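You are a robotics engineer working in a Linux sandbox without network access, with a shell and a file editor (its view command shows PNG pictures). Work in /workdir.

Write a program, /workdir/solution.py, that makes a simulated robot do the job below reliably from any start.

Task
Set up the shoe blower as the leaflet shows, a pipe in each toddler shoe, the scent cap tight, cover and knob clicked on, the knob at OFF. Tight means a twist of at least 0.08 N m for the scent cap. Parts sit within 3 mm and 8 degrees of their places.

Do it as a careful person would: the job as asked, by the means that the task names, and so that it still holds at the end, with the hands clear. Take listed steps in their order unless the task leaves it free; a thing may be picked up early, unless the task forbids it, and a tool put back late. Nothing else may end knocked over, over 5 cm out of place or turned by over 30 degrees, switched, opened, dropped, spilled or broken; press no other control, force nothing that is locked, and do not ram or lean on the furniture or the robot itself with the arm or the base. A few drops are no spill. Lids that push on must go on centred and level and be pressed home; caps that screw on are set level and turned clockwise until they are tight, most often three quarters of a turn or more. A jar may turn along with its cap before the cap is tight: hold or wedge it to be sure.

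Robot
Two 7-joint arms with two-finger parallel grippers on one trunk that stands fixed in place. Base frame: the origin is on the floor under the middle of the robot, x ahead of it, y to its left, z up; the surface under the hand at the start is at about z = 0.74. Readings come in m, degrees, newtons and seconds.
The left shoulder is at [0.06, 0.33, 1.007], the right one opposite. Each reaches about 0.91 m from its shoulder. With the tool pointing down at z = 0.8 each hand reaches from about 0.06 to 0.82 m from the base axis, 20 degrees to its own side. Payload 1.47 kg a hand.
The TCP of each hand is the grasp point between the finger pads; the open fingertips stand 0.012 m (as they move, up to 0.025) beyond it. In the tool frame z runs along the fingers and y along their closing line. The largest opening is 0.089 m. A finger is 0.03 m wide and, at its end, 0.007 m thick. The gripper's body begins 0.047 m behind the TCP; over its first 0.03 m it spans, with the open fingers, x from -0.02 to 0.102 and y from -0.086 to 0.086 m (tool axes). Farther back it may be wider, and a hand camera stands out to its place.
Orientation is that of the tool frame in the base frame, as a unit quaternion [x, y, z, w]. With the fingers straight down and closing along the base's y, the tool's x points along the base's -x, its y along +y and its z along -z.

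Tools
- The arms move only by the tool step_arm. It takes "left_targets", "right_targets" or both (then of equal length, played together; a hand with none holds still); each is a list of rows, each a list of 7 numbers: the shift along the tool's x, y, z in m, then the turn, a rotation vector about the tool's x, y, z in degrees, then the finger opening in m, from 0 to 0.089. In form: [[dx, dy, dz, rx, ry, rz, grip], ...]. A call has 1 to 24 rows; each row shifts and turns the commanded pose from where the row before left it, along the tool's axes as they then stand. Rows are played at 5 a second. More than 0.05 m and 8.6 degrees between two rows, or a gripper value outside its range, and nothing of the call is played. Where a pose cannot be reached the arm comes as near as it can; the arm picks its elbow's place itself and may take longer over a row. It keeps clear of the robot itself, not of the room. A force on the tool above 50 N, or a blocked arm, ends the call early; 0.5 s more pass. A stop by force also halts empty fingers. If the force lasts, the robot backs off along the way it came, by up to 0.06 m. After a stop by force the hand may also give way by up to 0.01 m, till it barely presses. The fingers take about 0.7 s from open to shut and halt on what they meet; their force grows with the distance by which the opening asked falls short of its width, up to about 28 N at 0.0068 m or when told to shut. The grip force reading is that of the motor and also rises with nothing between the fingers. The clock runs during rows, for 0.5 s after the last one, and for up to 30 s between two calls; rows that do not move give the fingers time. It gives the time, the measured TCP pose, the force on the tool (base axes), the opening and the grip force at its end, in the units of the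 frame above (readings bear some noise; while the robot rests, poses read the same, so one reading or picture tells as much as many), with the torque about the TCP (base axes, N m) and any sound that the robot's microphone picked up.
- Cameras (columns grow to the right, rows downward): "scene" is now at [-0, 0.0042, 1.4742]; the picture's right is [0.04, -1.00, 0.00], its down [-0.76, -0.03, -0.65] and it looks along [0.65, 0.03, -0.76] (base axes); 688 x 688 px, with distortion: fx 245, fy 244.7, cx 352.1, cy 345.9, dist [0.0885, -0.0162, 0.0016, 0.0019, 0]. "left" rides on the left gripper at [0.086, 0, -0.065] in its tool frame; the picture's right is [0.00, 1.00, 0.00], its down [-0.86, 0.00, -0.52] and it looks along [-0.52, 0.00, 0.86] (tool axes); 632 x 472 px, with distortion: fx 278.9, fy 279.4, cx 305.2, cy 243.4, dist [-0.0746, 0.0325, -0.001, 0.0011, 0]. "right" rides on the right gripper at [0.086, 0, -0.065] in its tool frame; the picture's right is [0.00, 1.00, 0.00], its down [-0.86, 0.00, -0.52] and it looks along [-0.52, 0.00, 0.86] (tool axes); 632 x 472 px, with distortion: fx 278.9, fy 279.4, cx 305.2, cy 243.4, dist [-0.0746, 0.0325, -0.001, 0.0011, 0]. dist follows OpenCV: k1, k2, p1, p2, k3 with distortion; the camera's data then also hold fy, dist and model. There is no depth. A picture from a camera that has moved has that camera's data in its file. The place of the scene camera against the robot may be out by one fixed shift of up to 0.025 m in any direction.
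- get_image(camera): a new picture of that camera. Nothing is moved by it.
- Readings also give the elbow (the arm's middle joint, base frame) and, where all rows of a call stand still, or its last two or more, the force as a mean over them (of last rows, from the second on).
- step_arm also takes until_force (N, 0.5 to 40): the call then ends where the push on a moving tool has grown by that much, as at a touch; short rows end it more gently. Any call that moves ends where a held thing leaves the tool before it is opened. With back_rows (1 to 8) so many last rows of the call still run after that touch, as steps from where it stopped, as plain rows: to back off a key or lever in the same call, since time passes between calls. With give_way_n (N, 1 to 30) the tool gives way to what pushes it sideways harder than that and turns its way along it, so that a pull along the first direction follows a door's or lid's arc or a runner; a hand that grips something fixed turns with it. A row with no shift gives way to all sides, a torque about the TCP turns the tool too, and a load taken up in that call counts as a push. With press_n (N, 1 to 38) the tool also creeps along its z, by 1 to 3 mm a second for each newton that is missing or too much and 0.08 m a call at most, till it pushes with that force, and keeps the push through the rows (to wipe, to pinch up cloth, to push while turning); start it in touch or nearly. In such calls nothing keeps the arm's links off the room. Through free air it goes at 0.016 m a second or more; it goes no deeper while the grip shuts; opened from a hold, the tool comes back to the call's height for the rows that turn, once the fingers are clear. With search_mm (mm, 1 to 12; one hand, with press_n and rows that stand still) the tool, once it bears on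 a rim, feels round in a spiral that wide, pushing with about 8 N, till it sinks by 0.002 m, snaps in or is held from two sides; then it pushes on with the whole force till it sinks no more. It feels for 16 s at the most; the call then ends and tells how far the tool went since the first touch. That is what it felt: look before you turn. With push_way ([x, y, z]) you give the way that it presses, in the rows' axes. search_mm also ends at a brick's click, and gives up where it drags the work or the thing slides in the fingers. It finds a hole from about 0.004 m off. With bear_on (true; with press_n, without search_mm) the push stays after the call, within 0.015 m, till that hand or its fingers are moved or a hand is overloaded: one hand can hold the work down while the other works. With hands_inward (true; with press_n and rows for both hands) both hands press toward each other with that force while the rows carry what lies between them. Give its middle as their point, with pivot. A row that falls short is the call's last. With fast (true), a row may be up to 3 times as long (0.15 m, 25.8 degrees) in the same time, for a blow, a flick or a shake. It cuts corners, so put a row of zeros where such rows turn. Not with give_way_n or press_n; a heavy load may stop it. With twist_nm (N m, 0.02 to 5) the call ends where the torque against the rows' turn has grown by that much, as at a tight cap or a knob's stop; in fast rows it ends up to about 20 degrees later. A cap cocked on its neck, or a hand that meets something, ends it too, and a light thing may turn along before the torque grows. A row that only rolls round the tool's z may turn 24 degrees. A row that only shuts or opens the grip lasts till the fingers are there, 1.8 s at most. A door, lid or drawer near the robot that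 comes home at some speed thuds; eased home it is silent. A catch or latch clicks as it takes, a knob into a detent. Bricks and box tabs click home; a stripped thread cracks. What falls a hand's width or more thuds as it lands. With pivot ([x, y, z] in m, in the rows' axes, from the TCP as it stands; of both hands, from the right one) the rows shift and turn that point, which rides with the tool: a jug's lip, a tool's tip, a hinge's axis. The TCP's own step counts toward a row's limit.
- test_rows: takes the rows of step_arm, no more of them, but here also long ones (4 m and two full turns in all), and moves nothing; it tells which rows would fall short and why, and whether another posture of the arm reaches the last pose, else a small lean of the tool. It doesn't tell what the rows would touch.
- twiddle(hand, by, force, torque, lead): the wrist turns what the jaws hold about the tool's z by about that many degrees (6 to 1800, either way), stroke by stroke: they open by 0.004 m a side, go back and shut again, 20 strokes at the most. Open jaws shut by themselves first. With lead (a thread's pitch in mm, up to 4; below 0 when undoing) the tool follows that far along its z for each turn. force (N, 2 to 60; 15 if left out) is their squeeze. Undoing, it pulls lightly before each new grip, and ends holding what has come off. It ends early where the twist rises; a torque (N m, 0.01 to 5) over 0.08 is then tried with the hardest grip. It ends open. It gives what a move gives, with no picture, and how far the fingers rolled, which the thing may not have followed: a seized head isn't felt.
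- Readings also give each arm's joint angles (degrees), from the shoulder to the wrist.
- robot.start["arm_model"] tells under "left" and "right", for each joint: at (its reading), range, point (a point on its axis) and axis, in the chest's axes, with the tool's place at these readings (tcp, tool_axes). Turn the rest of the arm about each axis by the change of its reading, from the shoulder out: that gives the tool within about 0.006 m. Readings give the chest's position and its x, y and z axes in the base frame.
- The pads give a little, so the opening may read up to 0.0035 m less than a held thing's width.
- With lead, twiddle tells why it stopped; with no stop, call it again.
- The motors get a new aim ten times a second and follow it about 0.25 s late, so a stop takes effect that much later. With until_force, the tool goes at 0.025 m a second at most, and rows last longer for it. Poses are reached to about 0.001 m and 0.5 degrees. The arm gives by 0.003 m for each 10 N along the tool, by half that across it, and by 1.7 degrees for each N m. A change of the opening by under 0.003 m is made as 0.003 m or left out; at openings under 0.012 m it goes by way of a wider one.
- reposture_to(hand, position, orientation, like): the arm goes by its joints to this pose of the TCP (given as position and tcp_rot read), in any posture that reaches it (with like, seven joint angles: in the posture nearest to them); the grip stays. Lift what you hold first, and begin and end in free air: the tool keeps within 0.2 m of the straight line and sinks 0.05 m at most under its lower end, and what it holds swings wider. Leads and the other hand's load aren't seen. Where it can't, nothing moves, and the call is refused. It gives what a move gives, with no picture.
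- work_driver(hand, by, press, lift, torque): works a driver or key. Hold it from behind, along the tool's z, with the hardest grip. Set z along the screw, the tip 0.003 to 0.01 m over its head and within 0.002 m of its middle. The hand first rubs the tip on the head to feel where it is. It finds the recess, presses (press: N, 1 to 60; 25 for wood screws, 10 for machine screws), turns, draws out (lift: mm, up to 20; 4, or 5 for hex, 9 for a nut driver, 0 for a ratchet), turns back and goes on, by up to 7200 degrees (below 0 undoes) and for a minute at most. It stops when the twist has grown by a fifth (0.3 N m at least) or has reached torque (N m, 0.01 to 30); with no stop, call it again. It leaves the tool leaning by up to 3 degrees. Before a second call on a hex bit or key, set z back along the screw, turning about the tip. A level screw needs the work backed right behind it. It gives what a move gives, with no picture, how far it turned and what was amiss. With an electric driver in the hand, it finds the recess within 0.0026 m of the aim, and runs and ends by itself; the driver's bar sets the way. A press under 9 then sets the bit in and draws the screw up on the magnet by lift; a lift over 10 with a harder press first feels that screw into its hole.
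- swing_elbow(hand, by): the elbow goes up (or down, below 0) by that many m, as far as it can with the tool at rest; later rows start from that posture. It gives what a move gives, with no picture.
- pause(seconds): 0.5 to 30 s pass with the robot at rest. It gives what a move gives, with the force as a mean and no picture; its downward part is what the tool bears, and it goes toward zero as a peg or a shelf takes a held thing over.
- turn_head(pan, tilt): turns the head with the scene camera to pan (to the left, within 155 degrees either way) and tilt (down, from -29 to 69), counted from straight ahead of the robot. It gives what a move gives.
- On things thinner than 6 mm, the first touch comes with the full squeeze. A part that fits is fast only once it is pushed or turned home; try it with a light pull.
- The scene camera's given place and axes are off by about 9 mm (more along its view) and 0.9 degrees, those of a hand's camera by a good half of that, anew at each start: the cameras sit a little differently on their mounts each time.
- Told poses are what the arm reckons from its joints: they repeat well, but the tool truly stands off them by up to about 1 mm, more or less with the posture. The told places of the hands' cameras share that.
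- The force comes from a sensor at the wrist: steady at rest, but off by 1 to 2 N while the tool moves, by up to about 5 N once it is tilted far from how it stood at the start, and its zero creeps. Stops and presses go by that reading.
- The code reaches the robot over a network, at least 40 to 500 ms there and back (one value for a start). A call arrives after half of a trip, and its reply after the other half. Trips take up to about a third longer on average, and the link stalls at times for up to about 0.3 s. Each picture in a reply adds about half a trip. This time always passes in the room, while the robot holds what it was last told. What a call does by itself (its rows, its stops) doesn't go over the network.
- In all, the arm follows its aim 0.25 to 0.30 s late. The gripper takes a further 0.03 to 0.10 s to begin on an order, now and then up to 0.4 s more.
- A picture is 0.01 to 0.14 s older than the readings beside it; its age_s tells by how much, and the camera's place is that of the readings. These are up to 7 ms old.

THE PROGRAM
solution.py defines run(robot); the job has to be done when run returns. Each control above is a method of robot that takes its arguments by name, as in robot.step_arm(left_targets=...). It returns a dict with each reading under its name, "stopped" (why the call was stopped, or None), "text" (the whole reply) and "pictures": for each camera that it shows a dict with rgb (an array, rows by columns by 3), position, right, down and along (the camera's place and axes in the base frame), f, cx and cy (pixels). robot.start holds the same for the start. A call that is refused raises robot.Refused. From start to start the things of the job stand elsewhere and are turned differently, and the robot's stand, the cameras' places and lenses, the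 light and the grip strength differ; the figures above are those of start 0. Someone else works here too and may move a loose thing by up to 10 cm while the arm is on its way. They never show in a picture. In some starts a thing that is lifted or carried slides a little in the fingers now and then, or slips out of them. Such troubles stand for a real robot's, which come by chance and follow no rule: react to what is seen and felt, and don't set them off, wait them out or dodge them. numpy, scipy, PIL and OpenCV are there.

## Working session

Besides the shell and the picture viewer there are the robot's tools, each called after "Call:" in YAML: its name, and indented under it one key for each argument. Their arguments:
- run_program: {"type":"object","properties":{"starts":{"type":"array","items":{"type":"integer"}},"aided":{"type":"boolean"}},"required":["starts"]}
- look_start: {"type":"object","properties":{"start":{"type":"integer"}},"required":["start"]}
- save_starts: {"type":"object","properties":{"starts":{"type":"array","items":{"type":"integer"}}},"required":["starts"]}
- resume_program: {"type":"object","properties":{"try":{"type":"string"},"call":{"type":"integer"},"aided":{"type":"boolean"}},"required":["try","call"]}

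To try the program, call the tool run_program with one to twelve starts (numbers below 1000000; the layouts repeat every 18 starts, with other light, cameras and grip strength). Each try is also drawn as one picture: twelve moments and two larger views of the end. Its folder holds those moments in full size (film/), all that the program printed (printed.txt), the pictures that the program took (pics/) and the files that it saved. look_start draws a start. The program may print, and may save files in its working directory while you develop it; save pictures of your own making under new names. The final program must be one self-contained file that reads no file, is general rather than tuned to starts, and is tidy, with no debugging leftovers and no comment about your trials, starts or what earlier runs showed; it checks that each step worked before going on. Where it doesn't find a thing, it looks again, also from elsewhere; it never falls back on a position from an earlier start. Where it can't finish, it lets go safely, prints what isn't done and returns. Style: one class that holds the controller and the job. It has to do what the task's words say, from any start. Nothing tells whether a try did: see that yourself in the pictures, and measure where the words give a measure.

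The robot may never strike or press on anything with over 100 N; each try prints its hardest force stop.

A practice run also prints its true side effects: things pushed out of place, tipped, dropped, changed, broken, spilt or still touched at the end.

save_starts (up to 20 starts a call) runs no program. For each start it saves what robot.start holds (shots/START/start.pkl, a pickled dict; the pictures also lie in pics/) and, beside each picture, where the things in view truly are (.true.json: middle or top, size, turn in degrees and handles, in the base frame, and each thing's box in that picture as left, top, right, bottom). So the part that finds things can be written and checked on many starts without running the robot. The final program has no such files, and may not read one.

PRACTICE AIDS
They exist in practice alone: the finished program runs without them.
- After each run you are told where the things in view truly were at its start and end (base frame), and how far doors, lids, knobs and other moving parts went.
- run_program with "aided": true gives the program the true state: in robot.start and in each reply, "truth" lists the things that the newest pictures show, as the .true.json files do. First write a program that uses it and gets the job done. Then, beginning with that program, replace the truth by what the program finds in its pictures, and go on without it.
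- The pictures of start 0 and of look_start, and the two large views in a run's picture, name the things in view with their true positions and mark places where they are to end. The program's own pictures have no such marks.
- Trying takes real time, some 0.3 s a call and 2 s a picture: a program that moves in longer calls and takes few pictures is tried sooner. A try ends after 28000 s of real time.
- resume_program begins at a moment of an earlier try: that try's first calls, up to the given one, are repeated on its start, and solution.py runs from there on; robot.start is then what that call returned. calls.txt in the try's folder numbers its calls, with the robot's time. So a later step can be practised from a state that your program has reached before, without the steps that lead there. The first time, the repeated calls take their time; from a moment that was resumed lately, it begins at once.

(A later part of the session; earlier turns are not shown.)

```bash
cd /workdir && cat dev/p6_job.py | head -520
```

```text
# ---------------------------------------------------------------- the job

CAMERA_AT, CAMERA_ALONG = np.array([0.086, 0.0, -0.0645]), np.array([-0.5165, 0.0, 0.8563])
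CRUISE = TABLE + 0.105
PARKING = {hand: hand_at((0.38, 0.42 * SIDE[hand], 1.03), 180) for hand in HANDS}
# Camera places (x, y, height, heading, pitch) and the zones that they show, all counted from the blower.
SURVEY = {"left": ((-0.21, 0.02, 0.25, 0, 12), (-0.31, 0.22, 0.32, 35, 0), (-0.06, 0.17, 0.29, 85, 0), (-0.10, 0.44, 0.32, -65, 0)),
          "right": ((-0.21, -0.16, 0.25, 55, 12), (-0.33, -0.34, 0.32, -20, 0), (-0.12, -0.17, 0.28, -85, 0), (-0.06, -0.56, 0.29, 80, 0))}
ZONES, ZONE_SIZE = np.array([(-0.02, 0.39, 0.0), (-0.12, -0.38, 0.0)]), np.array([0.34, 0.22, 0.0])
STEADY = np.array([MM, MM, MM, 0.002, 0.002, 0.002])
RESTING = np.array([1.5 * MM, 1.5 * MM, 0.1 * MM, 0.001, 0.001, 0.04])
GUIDED = np.array([0.3 * MM, 0.3 * MM, 4 * MM, 0.003, 0.003, 0.01])
HELD = np.array([0.8 * MM, 0.8 * MM, 0.8 * MM, 0.01, 0.015, 0.02])
SLIPPED = np.array([6 * MM, 1.5 * MM, 6 * MM, 0.02, 0.2, 0.04])


def make_place(pose, depth=0.0):
    """A place to put a part: how deep it goes in, how much of that takes a push, and the kind that belongs there for good."""
    return Record(pose=pose, depth=depth, snug=0.0, kind=None, flaw=0.0)


def make_seat(kind, at, z, depth=0.0, snug=0.0, turn=0.0, settling=np.eye(4)):
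    """A part's place on the blower, and how the part moves after it is put there."""
    local = shift(np.multiply((*at, z), MM)) @ spin(2, turn)
    return Record(pose=None, depth=depth * MM, snug=snug * MM, kind=kind, flaw=0.0, local=local, settling=settling,
                  part=None, fast=False, done=False)


def leaflet_order():
    droop = shift(0, 0, -0.05) @ spin(1, -5.5) @ shift(0, 0, 0.05)
    return [make_seat(CARTRIDGE, NECK, 66.3, 25, 19), make_seat(FILTER, SLOT, 67.4, 27, 19), make_seat(KNOB, SHAFT, 55.4, 10.5, 2),
            make_seat(CAP, NECK, 82, 3.7, settling=shift(0, 0, -6 * MM)), make_seat(COVER, SLOT, 79.5, 7, 3),
            *[make_seat(RISER, (0, y), 70, 19.7) for y in SPIGOTS],
            *[make_seat(RED_SHOE if y > 0 else BLUE_SHOE, (SHOE_X, y), 6, turn=180) for y in sorted(SPIGOTS, key=abs, reverse=True)],
            *[make_seat(PIPE, (0, y), 120, 16.5, settling=droop) for y in SPIGOTS]]


class ShoeBlowerJob:
    """Moves the arms, keeps track of the things and sets the blower up. A step that goes wrong raises RuntimeError."""

    def __init__(self, robot):
        self.robot, self.state = robot, robot.start
        self.grip = dict.fromkeys(HANDS, OPEN)
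        self.errors = {camera: np.zeros(10) for camera in ("scene", *HANDS)}
        self.white = dict.fromkeys(self.errors, (200, 197, 180))
        self.seats, self.things, self.views = leaflet_order(), [], []
        self.blower = self.load = self.last_seen = None
        self.busy, self.snapped = set(HANDS), False

    # ------------------------------------------------------------ moving

    def tool(self, hand):
        return pose_of(self.state[hand + "_position"], Rotation.from_quat(self.state[hand + "_tcp_rot"]).as_matrix())

    def force(self, hand):
        return np.array(self.state[hand + "_wrist_force"])

    def scene(self, but=None):
        return scene_of([thing for thing in self.things if thing is not but and not (self.load and thing is self.load.thing)])

    def step(self, hand, changes, **options):
        """Plays changes of the tool's pose, and tells why they were stopped, if they were."""
        turns = Rotation.from_matrix(changes[:, :3, :3]).as_rotvec(degrees=True)
        rows = np.c_[changes[:, :3, 3], turns, np.full(len(changes), self.grip[hand])].tolist()
        for first in range(0, len(rows), 24):
            try:
                self.state = self.robot.step_arm(**{hand + "_targets": rows[first:first + 24]}, **options)
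            except self.robot.Refused as refusal:
                raise RuntimeError(f"a move was refused ({refusal})") from refusal
            self.snapped |= any(sound in str(self.state.get("heard")) for sound in ("snap", "click"))
            self.check_load()
            if self.state["stopped"]:
                break
        return self.state["stopped"]

    def stay(self, hand, rows, **options):
        return self.step(hand, shift(np.zeros((rows, 3))), **options)

    def set_grip(self, hand, opening):
        if self.grip[hand] != opening:
            self.grip[hand] = opening
            self.stay(hand, 1)

    def check_load(self):
        if self.load and self.state[self.load.hand + "_gripper_width"] < 0.5 * self.load.grasp.width:
            load, self.load = self.load, None
            load.thing.pose = self.tool(load.hand)
            self.lose(load.thing, "it slipped out of the fingers")

    def glide(self, hand, goal, stride=0.035, **until):
        """Moves in a straight line, or only until the tool feels a given force or twist; tells whether it did."""
        start = self.tool(hand)
        distance, angle = gap(start, goal)
        poses = np.array([blend(start, goal, share) for share in np.linspace(0, 1, int(max(distance / stride, angle / 7)) + 2)])
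        stopped = self.step(hand, inverse(poses[:-1]) @ poses[1:], **until)
        if stopped and not until:
            raise RuntimeError(stopped)
        return bool(stopped)

    def settle(self, hand, goal):
        """Moves in a straight line and makes up for what the arm falls short by."""
        for _ in range(3):
            distance, angle = gap(self.tool(hand), goal)
            if distance < 0.4 * MM and angle < 0.4:
                return
            self.glide(hand, goal)
        if gap(self.tool(hand), goal)[0] > 2.5 * MM:
            raise RuntimeError("the arm doesn't get there")

    def press(self, hand, newtons, rows=6, **options):
        down = (-UP @ self.tool(hand)[:3, :3]).tolist()
        return self.stay(hand, rows, press_n=newtons, push_way=down, **(options or {"give_way_n": 1}))

    def ease(self, hand, idle):
        """Takes back a push until the force reads as it did in free air."""
        for _ in range(4):
            push = self.force(hand) - idle
            if np.linalg.norm(push) < 3:
                return
            if push[2] > 8:
                self.press(hand, push[2] / 3)
            else:
                self.step(hand, shift([np.clip(push, -8, 8) @ self.tool(hand)[:3, :3] * 0.2 * MM]))

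    def load_points(self):
        return apply(self.load.hold, self.load.thing.kind.mesh.skin[::12]) if self.load else np.zeros((0, 3))

    def aloft(self, hand, pose):
        """The pose raised until the fingers and their load pass over loose things, as far as the arm reaches."""
        lowest = apply(pose, np.r_[self.load_points(), [[0, 0, 0.025]]])[:, 2].min()
        poses = shift(np.outer(np.linspace(max(CRUISE - lowest, 0), 0, 6), UP)) @ pose
        return poses[np.argmax(np.isfinite(postures(hand, poses)[1].min(1)))]

    def travel(self, hand, goal):
        """Brings a hand to a pose from above, with the other hand out of its way."""
        for other in self.busy - {hand}:
            self.park(other)
        self.busy.add(hand)
        top = self.aloft(hand, goal)
        self.swing(hand, top)
        return top

    def park(self, hand):
        self.swing(hand, PARKING[hand])
        self.busy.discard(hand)

    def swing(self, hand, goal):
        """Rises, then goes by the joints along a path that is free."""
        rise = self.aloft(hand, self.tool(hand))
        if gap(rise, self.tool(hand))[0] > 5 * MM:
            self.glide(hand, rise)
        scene, (joints, strain) = self.scene(), postures(hand, goal, 2.0)
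        strain = strain + np.abs(joints - self.state[hand + "_joint angles"]).sum(1) / 300
        strain[np.isfinite(strain)] += 10 * (arm_clearance(forward(hand, joints[np.isfinite(strain)])[1], scene) < 0.012)
        opening = np.clip(self.state[hand + "_gripper_width"], 0, OPEN)
        for index, detour in product([index for index in np.argsort(strain)[:12:4] if np.isfinite(strain[index])], DETOURS):
            path = joint_path(hand, np.array(self.state[hand + "_joint angles"]), joints[index], *detour)
            if is_free(hand, path, opening, self.load_points(), scene) and self.follow(hand, path[1:], goal):
                return
        raise RuntimeError("no free way was found")

    def follow(self, hand, path, goal):
        """Goes through postures, the last of which reaches the goal; tells whether the robot accepted them."""
        for joints, pose in zip(path, [*forward(hand, path)[0][:-1], goal]):
            try:
                self.state = self.robot.reposture_to(hand=hand, position=pose[:3, 3].tolist(), like=joints.tolist(),
                                                     orientation=Rotation.from_matrix(pose[:3, :3]).as_quat().tolist())
            except self.robot.Refused:
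                return False
            self.check_load()
            if self.state["stopped"]:
                raise RuntimeError(self.state["stopped"])
        return True

    # ------------------------------------------------------------ looking

    def view_of(self, camera, picture):
        hand, view = camera if camera in HANDS else HANDS[0], make_view(picture)
        view.tool, view.opening = self.tool(hand), self.state[hand + "_gripper_width"]
        return settle_view(view, self.errors[camera], self.white[camera])

    def snap(self, camera):
        self.state = self.robot.pause(seconds=0.5)
        self.check_load()
        return self.view_of(camera, self.robot.get_image(camera=camera)["pictures"][camera])

    def snap_from(self, hand, pose):
        if gap(self.travel(hand, pose), pose)[0] > MM:
            self.glide(hand, pose)
        return self.snap(hand)

    def look(self, point, earlier, distance):
        """A picture of a point from a side that the earlier ones don't show, or None if the hands can't get one."""
        heading, pitch = np.array(list(product(range(0, 360, 20), (-12, 0, 14)))).T
        tools = hand_at(point, heading, pitch) @ shift(-CAMERA_AT - distance * CAMERA_ALONG)
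        scene, ways = self.scene(), -tools[:, :3, :3] @ CAMERA_ALONG
        sight = scene.tree.query(point + ways[:, None] * np.arange(0.04, distance, 0.008)[:, None], distance_upper_bound=0.04)[0]
        cost = 2 * np.exp(-np.square(sight / 0.012)).sum(1) + (pitch < 0)
        for view in earlier:
            cost += 8 * np.exp(-np.sum((ways - unit(view.pose[:3, 3] - point)) ** 2, 1) / 0.6) * shows(view, point)
        cost = cost + [efforts(tools, self.grip[hand], scene, TABLE + 0.07, [hand])[0] + 2 * (hand not in self.busy)
                       + gap(tools, self.tool(hand))[1] / 120 for hand in HANDS]
        for side, index in zip(*np.unravel_index(np.argsort(cost, None)[:4], cost.shape)):
            if np.isfinite(cost[side, index]):
                with suppress(RuntimeError):
                    return self.snap_from(HANDS[side], tools[index])
        return None

    def screens(self, but=None):
        return screens_of([thing for thing in self.things if thing is not but])

    def blower_near(self, point, views):
        """The blower's pose as some pictures show it around a point."""
        mesh, pose = around(BLOWER.mesh, apply(inverse(self.blower.pose), point[None]), 0.1), self.blower.pose
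        return best_fit(mesh, views, self.screens(self.blower), [(pose, STEADY, FINE), (pose, SLID, WIDE)])[1]

    def anchor(self, view, point):
        """Makes up for a posture's own small error by the blower's edges around a point, and returns the change."""
        change = self.blower.pose @ inverse(self.blower_near(point, [view]))
        view.pose, view.tool, view.hand = change @ view.pose, change @ view.tool, apply(change, view.hand)
        return change

    def move_blower(self, pose):
        pose = shift(*pose[:2, 3], TABLE) @ spin(2, yaw_of(pose))
        for seat in self.seats:
            seat.pose = pose @ seat.local
            if seat.done:
                seat.part.pose = pose @ inverse(self.blower.pose) @ seat.part.pose
        self.blower.pose = pose

    def blower_views(self):
        """Ever more pictures that may show the blower."""
        for camera, picture in self.robot.start["pictures"].items():
            if camera in HANDS:
                yield self.view_of(camera, picture)
        for hand in HANDS:
            self.park(hand)
        yield self.snap("scene")
        for hand, heading in product(HANDS, (0, 35, -35)):
            with suppress(RuntimeError):
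                yield self.snap_from(hand, hand_at((0.42, 0.18 * SIDE[hand], 1.08), heading))

    def find_blower(self):
        for view in self.blower_views():
            match, pose = spot_blower(view)
            if match > 0.45:
                self.blower = Record(kind=BLOWER, pose=pose)
                self.things.append(self.blower)
                return
        raise RuntimeError("the blower wasn't found")

    def survey(self):
        """Looks at the blower and at both sides of it, which also calibrates the hands' cameras."""
        poses = []
        for hand, places in SURVEY.items():
            views, errors, pose = [], self.errors[hand], None
            for *position, heading, pitch in places:
                with suppress(RuntimeError):
                    views.append(self.snap_from(hand, self.blower.pose @ hand_at(position, heading, pitch) @ shift(-CAMERA_AT)))
                    if pose is None:
                        match, pose = spot_blower(views[0])
                        pose = pose if match > 0.35 else self.blower.pose
                    errors, pose = calibrate(views, errors, pose, (12, 8, 5.5, 4, 2.5, 1.5))
                    self.white[hand] = deck_colour(views, pose)
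                    views = [settle_view(view, errors, self.white[hand]) for view in views]
            if len(views) < 2:
                raise RuntimeError(f"the {hand} hand can't get a look at the blower")
            self.errors[hand], pose = calibrate(views, errors, pose, (2.5, 1.5, 1, 1))
            self.views += [settle_view(view, self.errors[hand], self.white[hand]) for view in views]
            poses.append(pose)
        self.move_blower(blend(*poses, 0.5))
        for kind in PARTS:
            self.find(kind, apply(self.blower.pose, ZONES), ZONE_SIZE, 0.07)
        self.things += spot_tray(self.views, self.things)
        for kind in PARTS:
            alike = self.all_of(kind) or [thing for thing in self.things if thing.kind.name not in ("red shoe", "blue shoe")] or [self.blower]
            self.search(kind, np.median([thing.pose[:3, 3] for thing in alike], 0))

    def all_of(self, kind):
        return [thing for thing in self.things if thing.kind is kind]

    def find(self, kind, spots, size, height):
        """Adds the missing things of a kind that the fresh pictures show around these spots."""
        missing, found = kind.count - len(self.all_of(kind)), []
        for spot in spots:
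            views = [view for view in self.views if shows(view, spot)][-6:]
            if len(views) > 1 and missing:
                found += seek(kind, views, spot - size, spot + size + height * UP, self.things, missing)
        for thing in sorted(found, key=lambda thing: -thing.score)[:missing]:
            self.things.append(thing)
            thing.pose = self.rested(kind, thing.pose)

    def rested(self, kind, pose):
        on_mat = np.all(np.abs((inverse(self.blower.pose) @ pose)[:2, 3] + (0.12, 0)) < (0.1, 0.215))
        return pose if kind is PIPE else rested(kind, pose, [TABLE + MAT] if on_mat else SUPPORTS)

    def search(self, kind, near):
        """Looks until all things of a kind are known: first around a point, then all over the table."""
        near = np.r_[near[:2], TABLE]
        spots = sorted(lattice((0.33, 0.57, 0.8), np.arange(-0.48, 0.6, 0.26), [TABLE]), key=lambda spot: np.linalg.norm(spot - near))
        for spot, looks in ((near, 6), *((spot, 3) for spot in spots)):
            for _ in range(looks):
                if len(self.all_of(kind)) == kind.count:
                    return
                view = self.look(spot + 0.02 * UP, self.views, 0.29)
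                self.views = self.views[-9:] + [view] * (view is not None)
                if sum(shows(view, spot) for view in self.views) > 2:
                    self.find(kind, [spot], np.array([0.2, 0.2, 0]), 0.12)
        if len(self.all_of(kind)) < kind.count:
            raise RuntimeError(f"a {kind.name} wasn't found")

    def lose(self, thing, trouble):
        """Forgets a thing, so that it will be sought anew."""
        self.things, self.views, self.last_seen = [other for other in self.things if other is not thing], [], thing.pose[:3, 3]
        for seat in self.seats:
            if seat.part is thing:
                seat.part, seat.done = None, False
        raise RuntimeError(trouble)

    def relocate(self, thing, views, guesses):
        """Fits a thing anew; one that the pictures don't bear out is lost."""
        score, thing.pose = best_fit(thing.kind.mesh, views, self.screens(thing), guesses)
        if score < 0.9 * thing.kind.least:
            self.lose(thing, "it isn't where it was")
        if thing.kind is KNOB:
            thing.pose = turned_to_marks(KNOB, thing.pose, views)

    def examine(self, part, place, views):
        """Sees from two sides how a part has come to rest at a place."""
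        point = apply(part.pose, part.kind.mesh.skin).mean(0)
        while len(views) < 2:
            views.append(self.look(point, views, 0.2))
            if views[-1] is None:
                raise RuntimeError("it can't be seen")
        if place.kind or place.depth:
            seen = self.blower_near(point, views)
            if np.linalg.norm(apply(seen @ inverse(self.blower.pose), point[None]) - point) > 1.5 * MM:
                self.move_blower(seen)
            for view in views:
                self.anchor(view, point)
        ends = place.pose @ part.kind.twins
        guided = pose_of(np.r_[place.pose[:2, 3], part.pose[2, 3]], ends[gap(ends, part.pose)[1].argmin(), :3, :3])
        likely = (guided, GUIDED, WIDE[2:]) if place.depth else (self.rested(part.kind, part.pose), SLID, WIDE[2:])
        self.relocate(part, views, [likely] * (part.kind is not PIPE) + [(part.pose, LOOSE, FINE), (part.pose, LOOSE, WIDE)])
        if not place.depth:
            part.pose = self.rested(part.kind, part.pose)

    # ------------------------------------------------------------ carrying

    def stations(self, thing):
        """Poses in which a part can be set down for a new grasp."""
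        scene, front = self.scene(thing), apply(self.blower.pose, np.array([[-0.3, 0.0, 0.0]]))[0] * (1, 0, 1)
        spots = front + lattice((0, -0.04, -0.08), np.arange(-0.2, 0.21, 0.04), [0])
        room = np.minimum(scene.tree.query(spots)[0], np.linalg.norm(thing.kind.hull, axis=1).max() / 2 + 0.05)
        poses = [shift(spots[np.argmax(room - 0.1 * np.linalg.norm(spots - front, axis=1))]) @ stance for stance in thing.kind.stances]
        stations = [make_place(pose) for pose in poses]
        if thing.kind is PIPE:
            stations += [make_place(seat.pose @ spin(2, turn), seat.depth)
                         for seat in self.seats if seat.kind is PIPE and not seat.done for turn in (0, 45, -45, 90, -90)]
        skin = thing.kind.mesh.skin[::4]
        skin = skin[skin[:, 0] < -0.03] if thing.kind is PIPE else skin
        return [station for station in stations if scene.tree.query(apply(station.pose, skin), distance_upper_bound=0.01)[0].min() > 3 * MM]

    def goals(self, seat):
        """The seat; the cover may also be laid on leaning away from the leaflet."""
        lean = shift(0, 0, -0.0145) @ spin(1, -3.5) @ shift(0, 0, 0.0145)
        return [seat] + [Record(**{**vars(seat), "pose": seat.pose @ lean, "flaw": 1.0})] * (seat.kind is COVER)

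    def spare(self, kind):
        return [thing for thing in self.all_of(kind) if not any(seat.done and seat.part is thing for seat in self.seats)]

    def plan(self, seat):
        parts = [seat.part] if seat.part else self.spare(seat.kind)
        carry = min((first_carry(part, self.goals(seat), self.stations(part), self.scene(part)) for part in parts), key=lambda carry: carry.cost)
        if not np.isfinite(carry.cost):
            raise RuntimeError("no grasp brings it to its place")
        return carry

    def reach_for(self, carry):
        """Brings the open fingers round a part, fitting it anew on the way."""
        hand, thing, grasp = carry.hand, carry.thing, carry.grasp
        thing.pose, views = carry.start, []
        self.travel(hand, thing.pose @ grasp.pose @ shift(0, 0, -STAND_OFF))
        self.set_grip(hand, grasp.opening)
        for back in (STAND_OFF, 0.035):
            self.settle(hand, thing.pose @ grasp.pose @ shift(0, 0, -back))
            views.append(self.snap(hand))
            self.relocate(thing, views, [(carry.start, RESTING, FINE), (carry.start, SLID, WIDE)])
            distance, angle = gap(thing.pose, carry.start)
            if distance > 5 * MM or angle > 10:
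                self.lose(thing, "it has moved")
        self.views, aim, idle = [], thing.pose @ grasp.pose, self.force(hand)
        self.settle(hand, aim @ shift(0, 0, -0.035))
        if self.glide(hand, aim, 4 * MM, until_force=4):
            self.ease(hand, idle)
            if gap(self.tool(hand), aim)[0] > 4 * MM:
                self.withdraw(hand)
                self.lose(thing, "the fingers met something")
        carry.edges = imprint(self.snap(hand), thing.kind.mesh, thing.pose, self.screens(thing))

    def take(self, carry):
        """Shuts the fingers on a part."""
        hand, thing, grasp = carry.hand, carry.thing, carry.grasp
        self.set_grip(hand, 0.0)
        self.stay(hand, 1)
        if abs(self.state[hand + "_gripper_width"] - grasp.width + MM) > 3.5 * MM + 0.1 * grasp.width:
            self.set_grip(hand, grasp.opening)
            self.withdraw(hand)
            self.lose(thing, "the fingers didn't close on it as they should")
        self.load = Record(hand=hand, thing=thing, grasp=grasp, edges=carry.edges, hold=inverse(self.tool(hand)) @ thing.pose, start=thing.pose)

    def lift(self):
        """Lifts the held part; one that stands in a seat is set straight first."""
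        load = self.load
        for seat in self.seats:
            if seat.kind is PIPE is load.thing.kind and gap(seat.pose, load.start)[0] < 0.012:
                self.glide(load.hand, seat.pose @ spin(2, yaw_of(inverse(seat.pose) @ load.start)) @ inverse(load.hold))
        self.glide(load.hand, shift(0, 0, 0.025) @ self.tool(load.hand), 6 * MM)
        self.glide(load.hand, shift(0, 0, 0.035) @ self.tool(load.hand))

    def take_aim(self, place, end):
        """Sees how the part lies in the fingers, and returns the tool's pose that brings it to an end pose."""
        load = self.load
        view = self.snap(load.hand)
        held = view.tool @ load.hold
        load.thing.pose = best_fit(load.edges, [view], [], [(held, HELD, FINE), (held, SLIPPED, WIDE)], view.tool[:3, :3])[1]
        load.hold = inverse(view.tool) @ load.thing.pose
        change = self.anchor(view, place.pose[:3, 3]) if place.kind or place.depth else np.eye(4)
        return inverse(change) @ end @ inverse(load.hold)

    def easiest_end(self, places):
        """The place, and the part's pose there, that suits the present hold best."""
        load = self.load
        ends = np.array([place.pose for place in places])[:, None] @ load.thing.kind.twins
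        effort = efforts(np.concatenate(ends) @ inverse(load.hold), load.grasp.opening, self.scene(), hands=[load.hand])[0]
        if not np.isfinite(effort.min()):
            raise RuntimeError("it can't be put down as it is held")
        place, twin = np.unravel_index(effort.argmin(), ends.shape[:2])
        return places[place], ends[place, twin]

    def hover(self, place, end):
        """Brings the held part just above a place, and returns the tool's pose that puts it there."""
        load = self.load
        for _ in range(3):
            planned = end @ inverse(load.hold)
            self.travel(load.hand, shift(0, 0, HOVER) @ planned)
            aim = planned
            for height in (HOVER, place.depth + 5 * MM):
                self.settle(load.hand, shift(0, 0, height) @ aim)
                aim = self.take_aim(place, end)
                distance, angle = gap(end @ inverse(load.hold), planned)
                if distance > 4 * MM or angle > 5:
                    break
            else:
                self.settle(load.hand, shift(0, 0, place.depth + 3 * MM) @ aim)
                return aim
            place, end = self.easiest_end([place])
        raise RuntimeError("it keeps sliding in the fingers")

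    def slide(self, place, end):
        """Corrects a held part that is nearly at its place without lifting it."""
        aim, tool = self.take_aim(place, end), self.tool(self.load.hand)
        level = pose_of(np.r_[aim[:2, 3], tool[2, 3]], aim[:3, :3])
        self.glide(self.load.hand, level, 2 * MM, **({"twist_nm": 0.4} if gap(level, tool)[1] > 3 else {}))
        return aim

    def put(self, place, aim):
        """Sets the held part down or into a seat; the fingers stay shut."""
        hand = self.load.hand
        idle = self.force(hand)
        self.glide(hand, shift(0, 0, -5 * MM) @ aim, 2 * MM, until_force=2.5)
        entered = not place.depth or self.enter(hand, aim, (place.depth + place.snug) / 2)
        if entered and place.depth:
            self.push(hand, place, aim[2, 3])
        self.ease(hand, idle)
        self.load.thing.pose = self.tool(hand) @ self.load.hold
        if not entered:
            raise RuntimeError("it doesn't go in")

    def enter(self, hand, aim, rim):
        """Feels a part into its seat with a light push; tells whether it has come below the rim, and where it should be."""
        self.press(hand, 3)
        if self.tool(hand)[2, 3] > aim[2, 3] + rim:
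            self.press(hand, 8, search_mm=5)
            self.press(hand, 4)
        offset = (self.tool(hand) - aim)[:3, 3]
        return -4 * MM < offset[2] < rim + MM and np.linalg.norm(offset[:2]) < 7 * MM

    def push(self, hand, place, level):
        """Pushes down ever harder until the part snaps in, or until the tool has come to a level and sinks no more."""
        most, clicks = 37 if place.snug else 10, place.kind in (KNOB, COVER) and not self.snapped
        for newtons in np.minimum(np.r_[7, 12, 18, 24, 29, 33, [37] * 6], most):
            before = self.tool(hand)[2, 3]
            self.press(hand, float(newtons))
            height = self.tool(hand)[2, 3]
            arrived = height < level + 0.5 * MM and newtons >= most / 2 and not clicks
            if clicks and self.snapped or before - height < 0.3 * MM and (newtons == most or arrived):
                return

    def release(self):
        load, self.load = self.load, None
        if load:
            self.set_grip(load.hand, load.grasp.opening)

    def withdraw(self, hand):
        self.glide(hand, self.tool(hand) @ shift(0, 0, -STAND_OFF), 0.02)

    def let_go(self):
        """Sets a held part down on the table, as well as its hold allows."""
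        if self.load:
            hand, thing = self.load.hand, self.load.thing
            with suppress(RuntimeError):
                self.glide(hand, shift(0, 0, 0.03) @ self.tool(hand), 0.01)
                place, end = self.easiest_end([station for station in self.stations(thing) if not station.depth] or [make_place(self.load.start)])
                self.put(place, self.hover(place, end))
                self.release()
                self.withdraw(hand)
                self.examine(thing, place, [self.snap(hand)])
```

```bash
cd /workdir && sed -n '520,700p' dev/p6_job.py; cat dev/dbg.py
```

```text
                self.examine(thing, place, [self.snap(hand)])
        if self.load:
            with suppress(RuntimeError):
                spot = self.stations(thing)[0].pose[:3, 3] if self.stations(thing) else self.load.start[:3, 3]
                self.travel(hand, pose_of(spot + 0.12 * UP, self.tool(hand)[:3, :3]))
            with suppress(RuntimeError):
                self.glide(hand, pose_of(np.r_[self.tool(hand)[:2, 3], TABLE], self.tool(hand)[:3, :3]), 4 * MM, until_force=3)
                thing.pose = self.tool(hand) @ self.load.hold
                self.release()
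                self.withdraw(hand)

    # ------------------------------------------------------------ finishing a part

    def cap_stroke(self, cap):
        """The longest clockwise stroke on the cap: a carry whose start is the stroke's, with its angle."""
        effort, strokes = grasp_efforts(CAP, cap.pose, self.scene(cap)), []
        for side, twin, index in np.argwhere(effort < 5):
            ahead = effort[side, (twin - np.arange(9)) % len(CAP.twins), index]
            steps = int(np.argmax(np.r_[ahead >= 5, True])) - 1
            strokes += [Record(cost=ahead[:steps + 1].mean() + CAP.grasps[index].flaw - steps, thing=cap, hand=HANDS[side],
                               grasp=CAP.grasps[index], start=cap.pose @ CAP.twins[twin], angle=15 * steps)] * (steps > 0)
        if not strokes:
            raise RuntimeError("no hand can turn it")
        return min(strokes, key=lambda stroke: stroke.cost)

    def turn(self, hand, seat, angle, **options):
        """Turns the tool clockwise about a seat's axis, and tells why it was stopped, if it was."""
        tool, count = self.tool(hand), int(np.ceil(abs(angle) / 5))
        row = twist(np.r_[0, 0, 0, -UP @ tool[:3, :3] * np.radians(angle) / count])
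        return self.step(hand, np.tile(row, (count, 1, 1)), pivot=apply(inverse(tool), seat.pose[None, :3, 3])[0].tolist(), **options)

    def twist_cap(self, seat, stroke):
        """Takes the cap, turns it under a light push and lets go; returns how far it went and whether it resisted."""
        hand, idle = stroke.hand, self.force(stroke.hand)
        self.take(stroke)
        first = self.tool(hand)
        try:
            self.press(hand, 4)
            stopped = self.turn(hand, seat, stroke.angle, press_n=4, push_way=(-UP @ first[:3, :3]).tolist(), twist_nm=0.3)
            self.ease(hand, idle)
            seat.part.pose = pose_of(np.r_[seat.pose[:2, 3], (self.tool(hand) @ self.load.hold)[2, 3]], seat.part.pose[:3, :3])
        finally:
            self.release()
        return gap(first, self.tool(hand))[1], "torque" in (stopped or "")

    def screw(self, seat):
        """Turns the cap stroke by stroke until it resists at the start of a fresh stroke too."""
        stroke, stops = self.cap_stroke(seat.part), 0
        self.reach_for(stroke)
        for _ in range(int(900 / stroke.angle) + 3):
            turned, tight = self.twist_cap(seat, stroke)
            stops = stops + 1 if tight and turned < 20 else int(tight)
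            if stops > 1:
                break
            self.turn(stroke.hand, seat, -turned)
            self.settle(stroke.hand, seat.part.pose @ stroke.grasp.pose)
        self.withdraw(stroke.hand)
        seat.fast = stops > 1
        return stroke.hand

    def push_home(self, seat):
        """Presses a part that stands too high with the shut finger tips."""
        part = seat.part
        top = np.r_[seat.pose[:2, 3], apply(part.pose, part.kind.hull)[:, 2].max() + 2 * MM]
        heading, pitch = np.array(list(product(range(0, 360, 15), (-25, -12, 0, 12, 25)))).T
        tools = hand_at(top, heading, pitch) @ shift(0, 0, -reach_of(0.0))
        effort = efforts(tools, 0.0, self.scene(part)) + (pitch / 15) ** 2
        if not np.isfinite(effort.min()):
            raise RuntimeError("no hand can press it")
        side, index = np.unravel_index(effort.argmin(), effort.shape)
        hand = HANDS[side]
        self.travel(hand, shift(0, 0, HOVER) @ tools[index])
        self.set_grip(hand, 0.0)
        self.settle(hand, shift(0, 0, 8 * MM) @ tools[index])
        idle = self.force(hand)
        self.glide(hand, shift(0, 0, -0.01) @ tools[index], 2 * MM, until_force=2.5)
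        self.push(hand, seat, -np.inf)
        seat.fast = True
        self.ease(hand, idle)
        self.glide(hand, shift(0, 0, HOVER) @ self.tool(hand))
        self.set_grip(hand, OPEN / 2)
        return hand

    def misfit(self, seat, part):
        """How far a part stands off a seat sideways, upward and in angle."""
        rests = seat.pose @ seat.settling @ seat.kind.twins
        offset, angle = part.pose[:3, 3] - rests[0, :3, 3], gap(rests, part.pose)[1].min()
        lean = min(tilt_of(part.pose), 180 - tilt_of(part.pose))
        return np.linalg.norm(offset[:2]), offset[2], lean if len(rests) > 8 and angle < 90 else angle

    def is_in(self, seat, part):
        sideways, height, angle = self.misfit(seat, part)
        return seat.depth and sideways < 5 * MM and angle < 6 and height < max(seat.depth, 8 * MM)

    def stands_proud(self, seat):
        height = self.misfit(seat, seat.part)[1]
        return not seat.fast or height > 2.3 * MM if seat.kind in (KNOB, CAP, COVER) else height > 1.5 * MM

    def is_home(self, seat):
        sideways, height, angle = self.misfit(seat, seat.part)
        play = 4 * MM if seat.kind is PIPE else 2 * MM
        return sideways < play and angle < 5 and not self.stands_proud(seat)

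    # ------------------------------------------------------------ the order of work

    def carry(self, seat):
        """Carries a part one stage toward its seat; returns the hand and the place that it came to."""
        carry = self.plan(seat)
        seat.part, offset = carry.thing, inverse(carry.start) @ carry.end
        try:
            self.reach_for(carry)
            self.take(carry)
            if carry.place.kind and np.linalg.norm(offset[:2, 3]) < 0.015 and abs(offset[2, 3]) < 3 * MM and tilt_of(offset) < 12:
                self.put(carry.place, self.slide(carry.place, carry.end))
            else:
                seat.fast = self.snapped = False
                self.lift()
                self.put(carry.place, self.hover(carry.place, carry.end))
        except RuntimeError:
            carry.grasp.flaw += 1.5
            raise
        self.release()
        self.withdraw(carry.hand)
        return carry.hand, seat if carry.place.kind else carry.place

    def advance(self, seat):
        """Does the next thing that a seat needs, and checks what came of it."""
        self.search(seat.kind, seat.pose[:3, 3] if self.last_seen is None else self.last_seen)
        seated = [part for part in self.spare(seat.kind) if self.is_in(seat, part)]
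        seat.part, place, self.snapped = seated[0] if seated else seat.part, seat, seat.fast
        if seated and seat.kind is CAP:
            hand = self.screw(seat)
        elif seated and self.stands_proud(seat):
            hand = self.push_home(seat)
        else:
            hand, place = self.carry(seat)
        seat.fast |= self.snapped and seat.kind is not CAP
        self.examine(seat.part, place, [self.snap(hand)])
        seat.done = self.is_home(seat)

    def fill(self, seat):
        for _ in range(12):
            try:
                self.advance(seat)
            except RuntimeError as trouble:
                print(f"{seat.kind.name}: {trouble}")
                self.let_go()
            if seat.done:
                return
        raise RuntimeError(f"the {seat.kind.name} didn't get to its place")

    def run(self):
        try:
            self.find_blower()
            self.survey()
            for seat in self.seats:
                self.fill(seat)
        except RuntimeError as trouble:
            print(f"Stopped: {trouble}")
        finally:
            self.let_go()
            for hand in list(self.busy):
                with suppress(RuntimeError):
                    self.park(hand)
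        missing = [seat.kind.name for seat in self.seats if not seat.done]
        print("Not done: " + ", ".join(missing) if missing else "The shoe blower is set up.")


def run(robot):
    ShoeBlowerJob(robot).run()


# ================= dev only
import os, sys, time, pickle, traceback, resource
np.set_printoptions(precision=1, suppress=True, linewidth=200, sign=' ')
TRUTH = {'pipe': ('air pipe', spin(2, 90) @ shift(.041, 0, .031)), 'riser': ('riser tube', np.eye(4)), 'cartridge': ('scent cartridge', np.eye(4)),
         'cap': ('scent cap', np.eye(4)), 'filter': ('air filter', np.eye(4)), 'cover': ('filter cover', np.eye(4)), 'knob': ('timer knob', np.eye(4)),
         'red shoe': ('red toddler shoe', shift(0, 0, -.03)), 'blue shoe': ('blue toddler shoe', shift(0, 0, -.03))}
KIND = {k.name: k for k in (*PARTS, BLOWER, TRAY)}
def V(v): return '(' + ' '.join('%.1f' % x for x in v) + ')'
def desc(T):
    z = T[:3, 2]; return 'l%d>%d h%d' % (180 - tilt_of(T), np.degrees(np.arctan2(z[1], z[0])), wrap(yaw_of(T) + 180))
FITS, LAST = [], [0, 0]
def best_fit(mesh, views, screens, guesses, axes=np.eye(3), real=best_fit):
    best, g = (-1.0, None), 0
    for i, guess in enumerate(guesses):
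        r = real(mesh, views, screens, [guess], axes)
        if r[0] > 1.12 * best[0]: best, g = r, i
    LAST[:] = best[0], g; FITS.append(tuple(LAST)); return best
class Spy:
    def __init__(s, robot, job): s.r, s.job, s.n, s.start, s.Refused, s.truth, s.pic = robot, job, 0, robot.start, robot.Refused, None, 0
    def __getattr__(s, name):
        def call(**kw):
            try: r = getattr(s.r, name)(**kw)
            except s.Refused as e: s.job.log('    REFUSED', name, str(e)[:150]); raise
            s.n += 1
            if name == 'get_image':
                s.truth = r.get('truth'); s.pic += 1; p = dict(r['pictures'][kw['camera']]); p['truth'] = s.truth
                p['rgb'] = cv2.imencode('.png', p['rgb'])[1]; p['snap'] = s.job.snapshot(); p['camera'] = kw['camera']
                pickle.dump(p, open('p%03d.pkl' % s.pic, 'wb'))
            elif name != 'pause':
                h = kw.get('hand') or ('left' if 'left_targets' in kw else 'right')
                o = {k: v for k, v in kw.items() if k in ('press_n', 'until_force', 'search_mm', 'twist_nm')}
                stop = (r['stopped'] or '').split('): ')[-1][:45]
                print(s.n, '%.0f' % r['time_s'], name[:4], h[0], o or '', V((np.array(r[h + '_position']) - s.job.origin()) * 1000), 'F', V(r[h + '_wrist_force']), 'M', r[h + '_torque'], 'w%.1f' % (r[h + '_gripper_width'] * 1000),
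                      np.round(r[h + '_joint angles']).astype(int).tolist() if name[0] == 'r' else '', stop, r.get('heard') or '', file=s.job.calls)
                if r.get('heard') or stop and 'asked' not in stop: s.job.log('    !', name[:4], o, stop, r.get('heard') or '')
            return r
        return call
class Dbg(ShoeBlowerJob):
    def __init__(s, robot):
        s.calls = open('moves.txt', 'w', buffering=1); super().__init__(robot); s.robot = Spy(robot, s)
    def origin(s): return s.blower.pose[:3, 3] if s.blower else np.zeros(3)
    def log(s, *a): print('%4d %3d' % (s.state['time_s'], s.robot.n), *a)
    def snapshot(s):
        L = s.load
        return dict(things=[(t.kind.name, t.pose) for t in s.things], errors=dict(s.errors), white=dict(s.white), state={k: v for k, v in s.state.items() if k not in ('pictures', 'arm_model', 'text', 'truth')},
                    load=L and dict(hand=L.hand, hold=L.hold, index=[t is L.thing for t in s.things].index(True)))
    def err(s, kind, pose):
        if kind.name not in TRUTH or not s.robot.truth: return ''
        name, T = TRUTH[kind.name]; c = apply(pose, inverse(T)[None, :3, 3])[0]; K = [k for k in s.robot.truth if k['name'] == name]
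        if not K: return 'T?'
        k = min(K, key=lambda k: np.linalg.norm(c - k['centre'])); t = tilt_of(pose)
        return 'T' + V((c - k['centre']) * 1000) + ' t%.0f/%d' % (min(t, 180 - t) if kind.name in ('riser', 'cartridge', 'filter') else t, k['tilt'])
    def survey(s):
        t = time.process_time(); super().survey()
        s.log('SURVEY', s.blower.pose[:3, 3] * 1000, '%.2f' % yaw_of(s.blower.pose), 'cpu%d' % (time.process_time() - t), ' '.join('%s%d' % (k.kind.name[:3], k.score * 100) for k in s.things[1:]))
    def search(s, kind, near):
        if len(s.all_of(kind)) < kind.count:
            s.log('  SEARCH', kind.name, V((near - s.origin()) * 1000)); super().search(kind, near); k = s.things[-1]
            s.log('  FOUND', V((k.pose[:3, 3] - s.origin()) * 1000), 't%d' % tilt_of(k.pose), '%.2f' % k.score, s.err(kind, k.pose), 'p%d' % s.robot.pic)
    def plan(s, seat):
        t = time.process_time(); c = super().plan(seat); g = c.grasp.pose
        s.log('PLAN', seat.kind.name, c.hand[0].upper(), '%.1f w%d' % (c.cost, c.grasp.width * 1000), V((c.start[:3, 3] - s.origin()) * 1000), desc(c.start @ g), '->',
              'seat' if c.place.kind else 'station', V((c.end[:3, 3] - s.origin()) * 1000), desc(c.end @ g), 'cpu%.0f' % (time.process_time() - t))
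        return c
    def relocate(s, thing, views, guesses):
        old = thing.pose
        try: super().relocate(thing, views, guesses)
        finally: s.log('    fit', 'pick' if guesses[0][1] is RESTING else 'exam', 'p%d %.2f g%d' % (s.robot.pic, *LAST), V((thing.pose - old)[:3, 3] * 1000), '%.1f' % gap(old, thing.pose)[1], s.err(thing.kind, thing.pose))
    def take_aim(s, place, end):
        L = s.load; old = L.hold; n = len(FITS); s.aim = super().take_aim(place, end); d = Rotation.from_matrix(L.hold[:3, :3] @ old[:3, :3].T).as_rotvec(degrees=True)
        s.log('    fit held p%d %.2f g%d' % (s.robot.pic, *FITS[n]), V((L.hold - old)[:3, 3] * 1000), V(d), s.err(L.thing.kind, L.thing.pose)); return s.aim
    def reach_for(s, carry):
        super().reach_for(carry); t = carry.thing; print('      imprint p%d' % s.robot.pic, len(carry.edges.points), s.err(t.kind, t.pose), file=s.calls)
    def move_blower(s, pose):
        if s.seats[0].pose is not None: s.log('  BLOWER MOVED', V((pose - s.blower.pose)[:3, 3] * 1000), '%.2f' % gap(pose, s.blower.pose)[1])
        super().move_blower(pose)
    def anchor(s, view, point):
        c = super().anchor(view, point); print('      anchor', V((apply(c, point[None])[0] - point) * 1000), file=s.calls); return c
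    def press(s, hand, newtons, rows=6, **o):
        r = super().press(hand, newtons, rows, **o)
        if 'search_mm' in o: s.log('    SPIRAL', [v for k, v in s.state.items() if 'first touch' in k])
        return r
    def put(s, place, aim):
        h = s.load.hand
        try: super().put(place, aim)
        finally: s.log('  put', V((s.tool(h) - aim)[:3, 3] * 1000), '%.1f' % gap(s.tool(h), aim)[1])
    def slide(s, place, end): s.log('  SLIDE'); return super().slide(place, end)
    def twist_cap(s, seat, stroke):
        a = s.tool(stroke.hand); r = super().twist_cap(seat, stroke)
        s.log('    twist', stroke.hand[0], desc(a), '%d/%d' % (r[0], stroke.angle), 'z%.1f' % ((seat.part.pose[2, 3] - TABLE) * 1000), r[1]); return r
    def push_home(s, seat): s.log('PUSH', seat.kind.name); return super().push_home(seat)
    def is_home(s, seat):
        r = super().is_home(seat); a, b, c = s.misfit(seat, seat.part); s.log('  HOME' if r else '  NOTHOME', seat.kind.name, '%.1f %.1f %.1f' % (a * 1000, b * 1000, c)); return r
def run(robot):
    sys.stdout = open('log.txt', 'w', buffering=1); job = Dbg(robot)
    if ONLY: job.seats = [job.seats[i] for i in ONLY]
    try: job.run()
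    except Exception: traceback.print_exc(file=sys.stdout)
    job.log('END cpu %d mem %d' % (time.process_time(), resource.getrusage(resource.RUSAGE_SELF).ru_maxrss / 1024))
```

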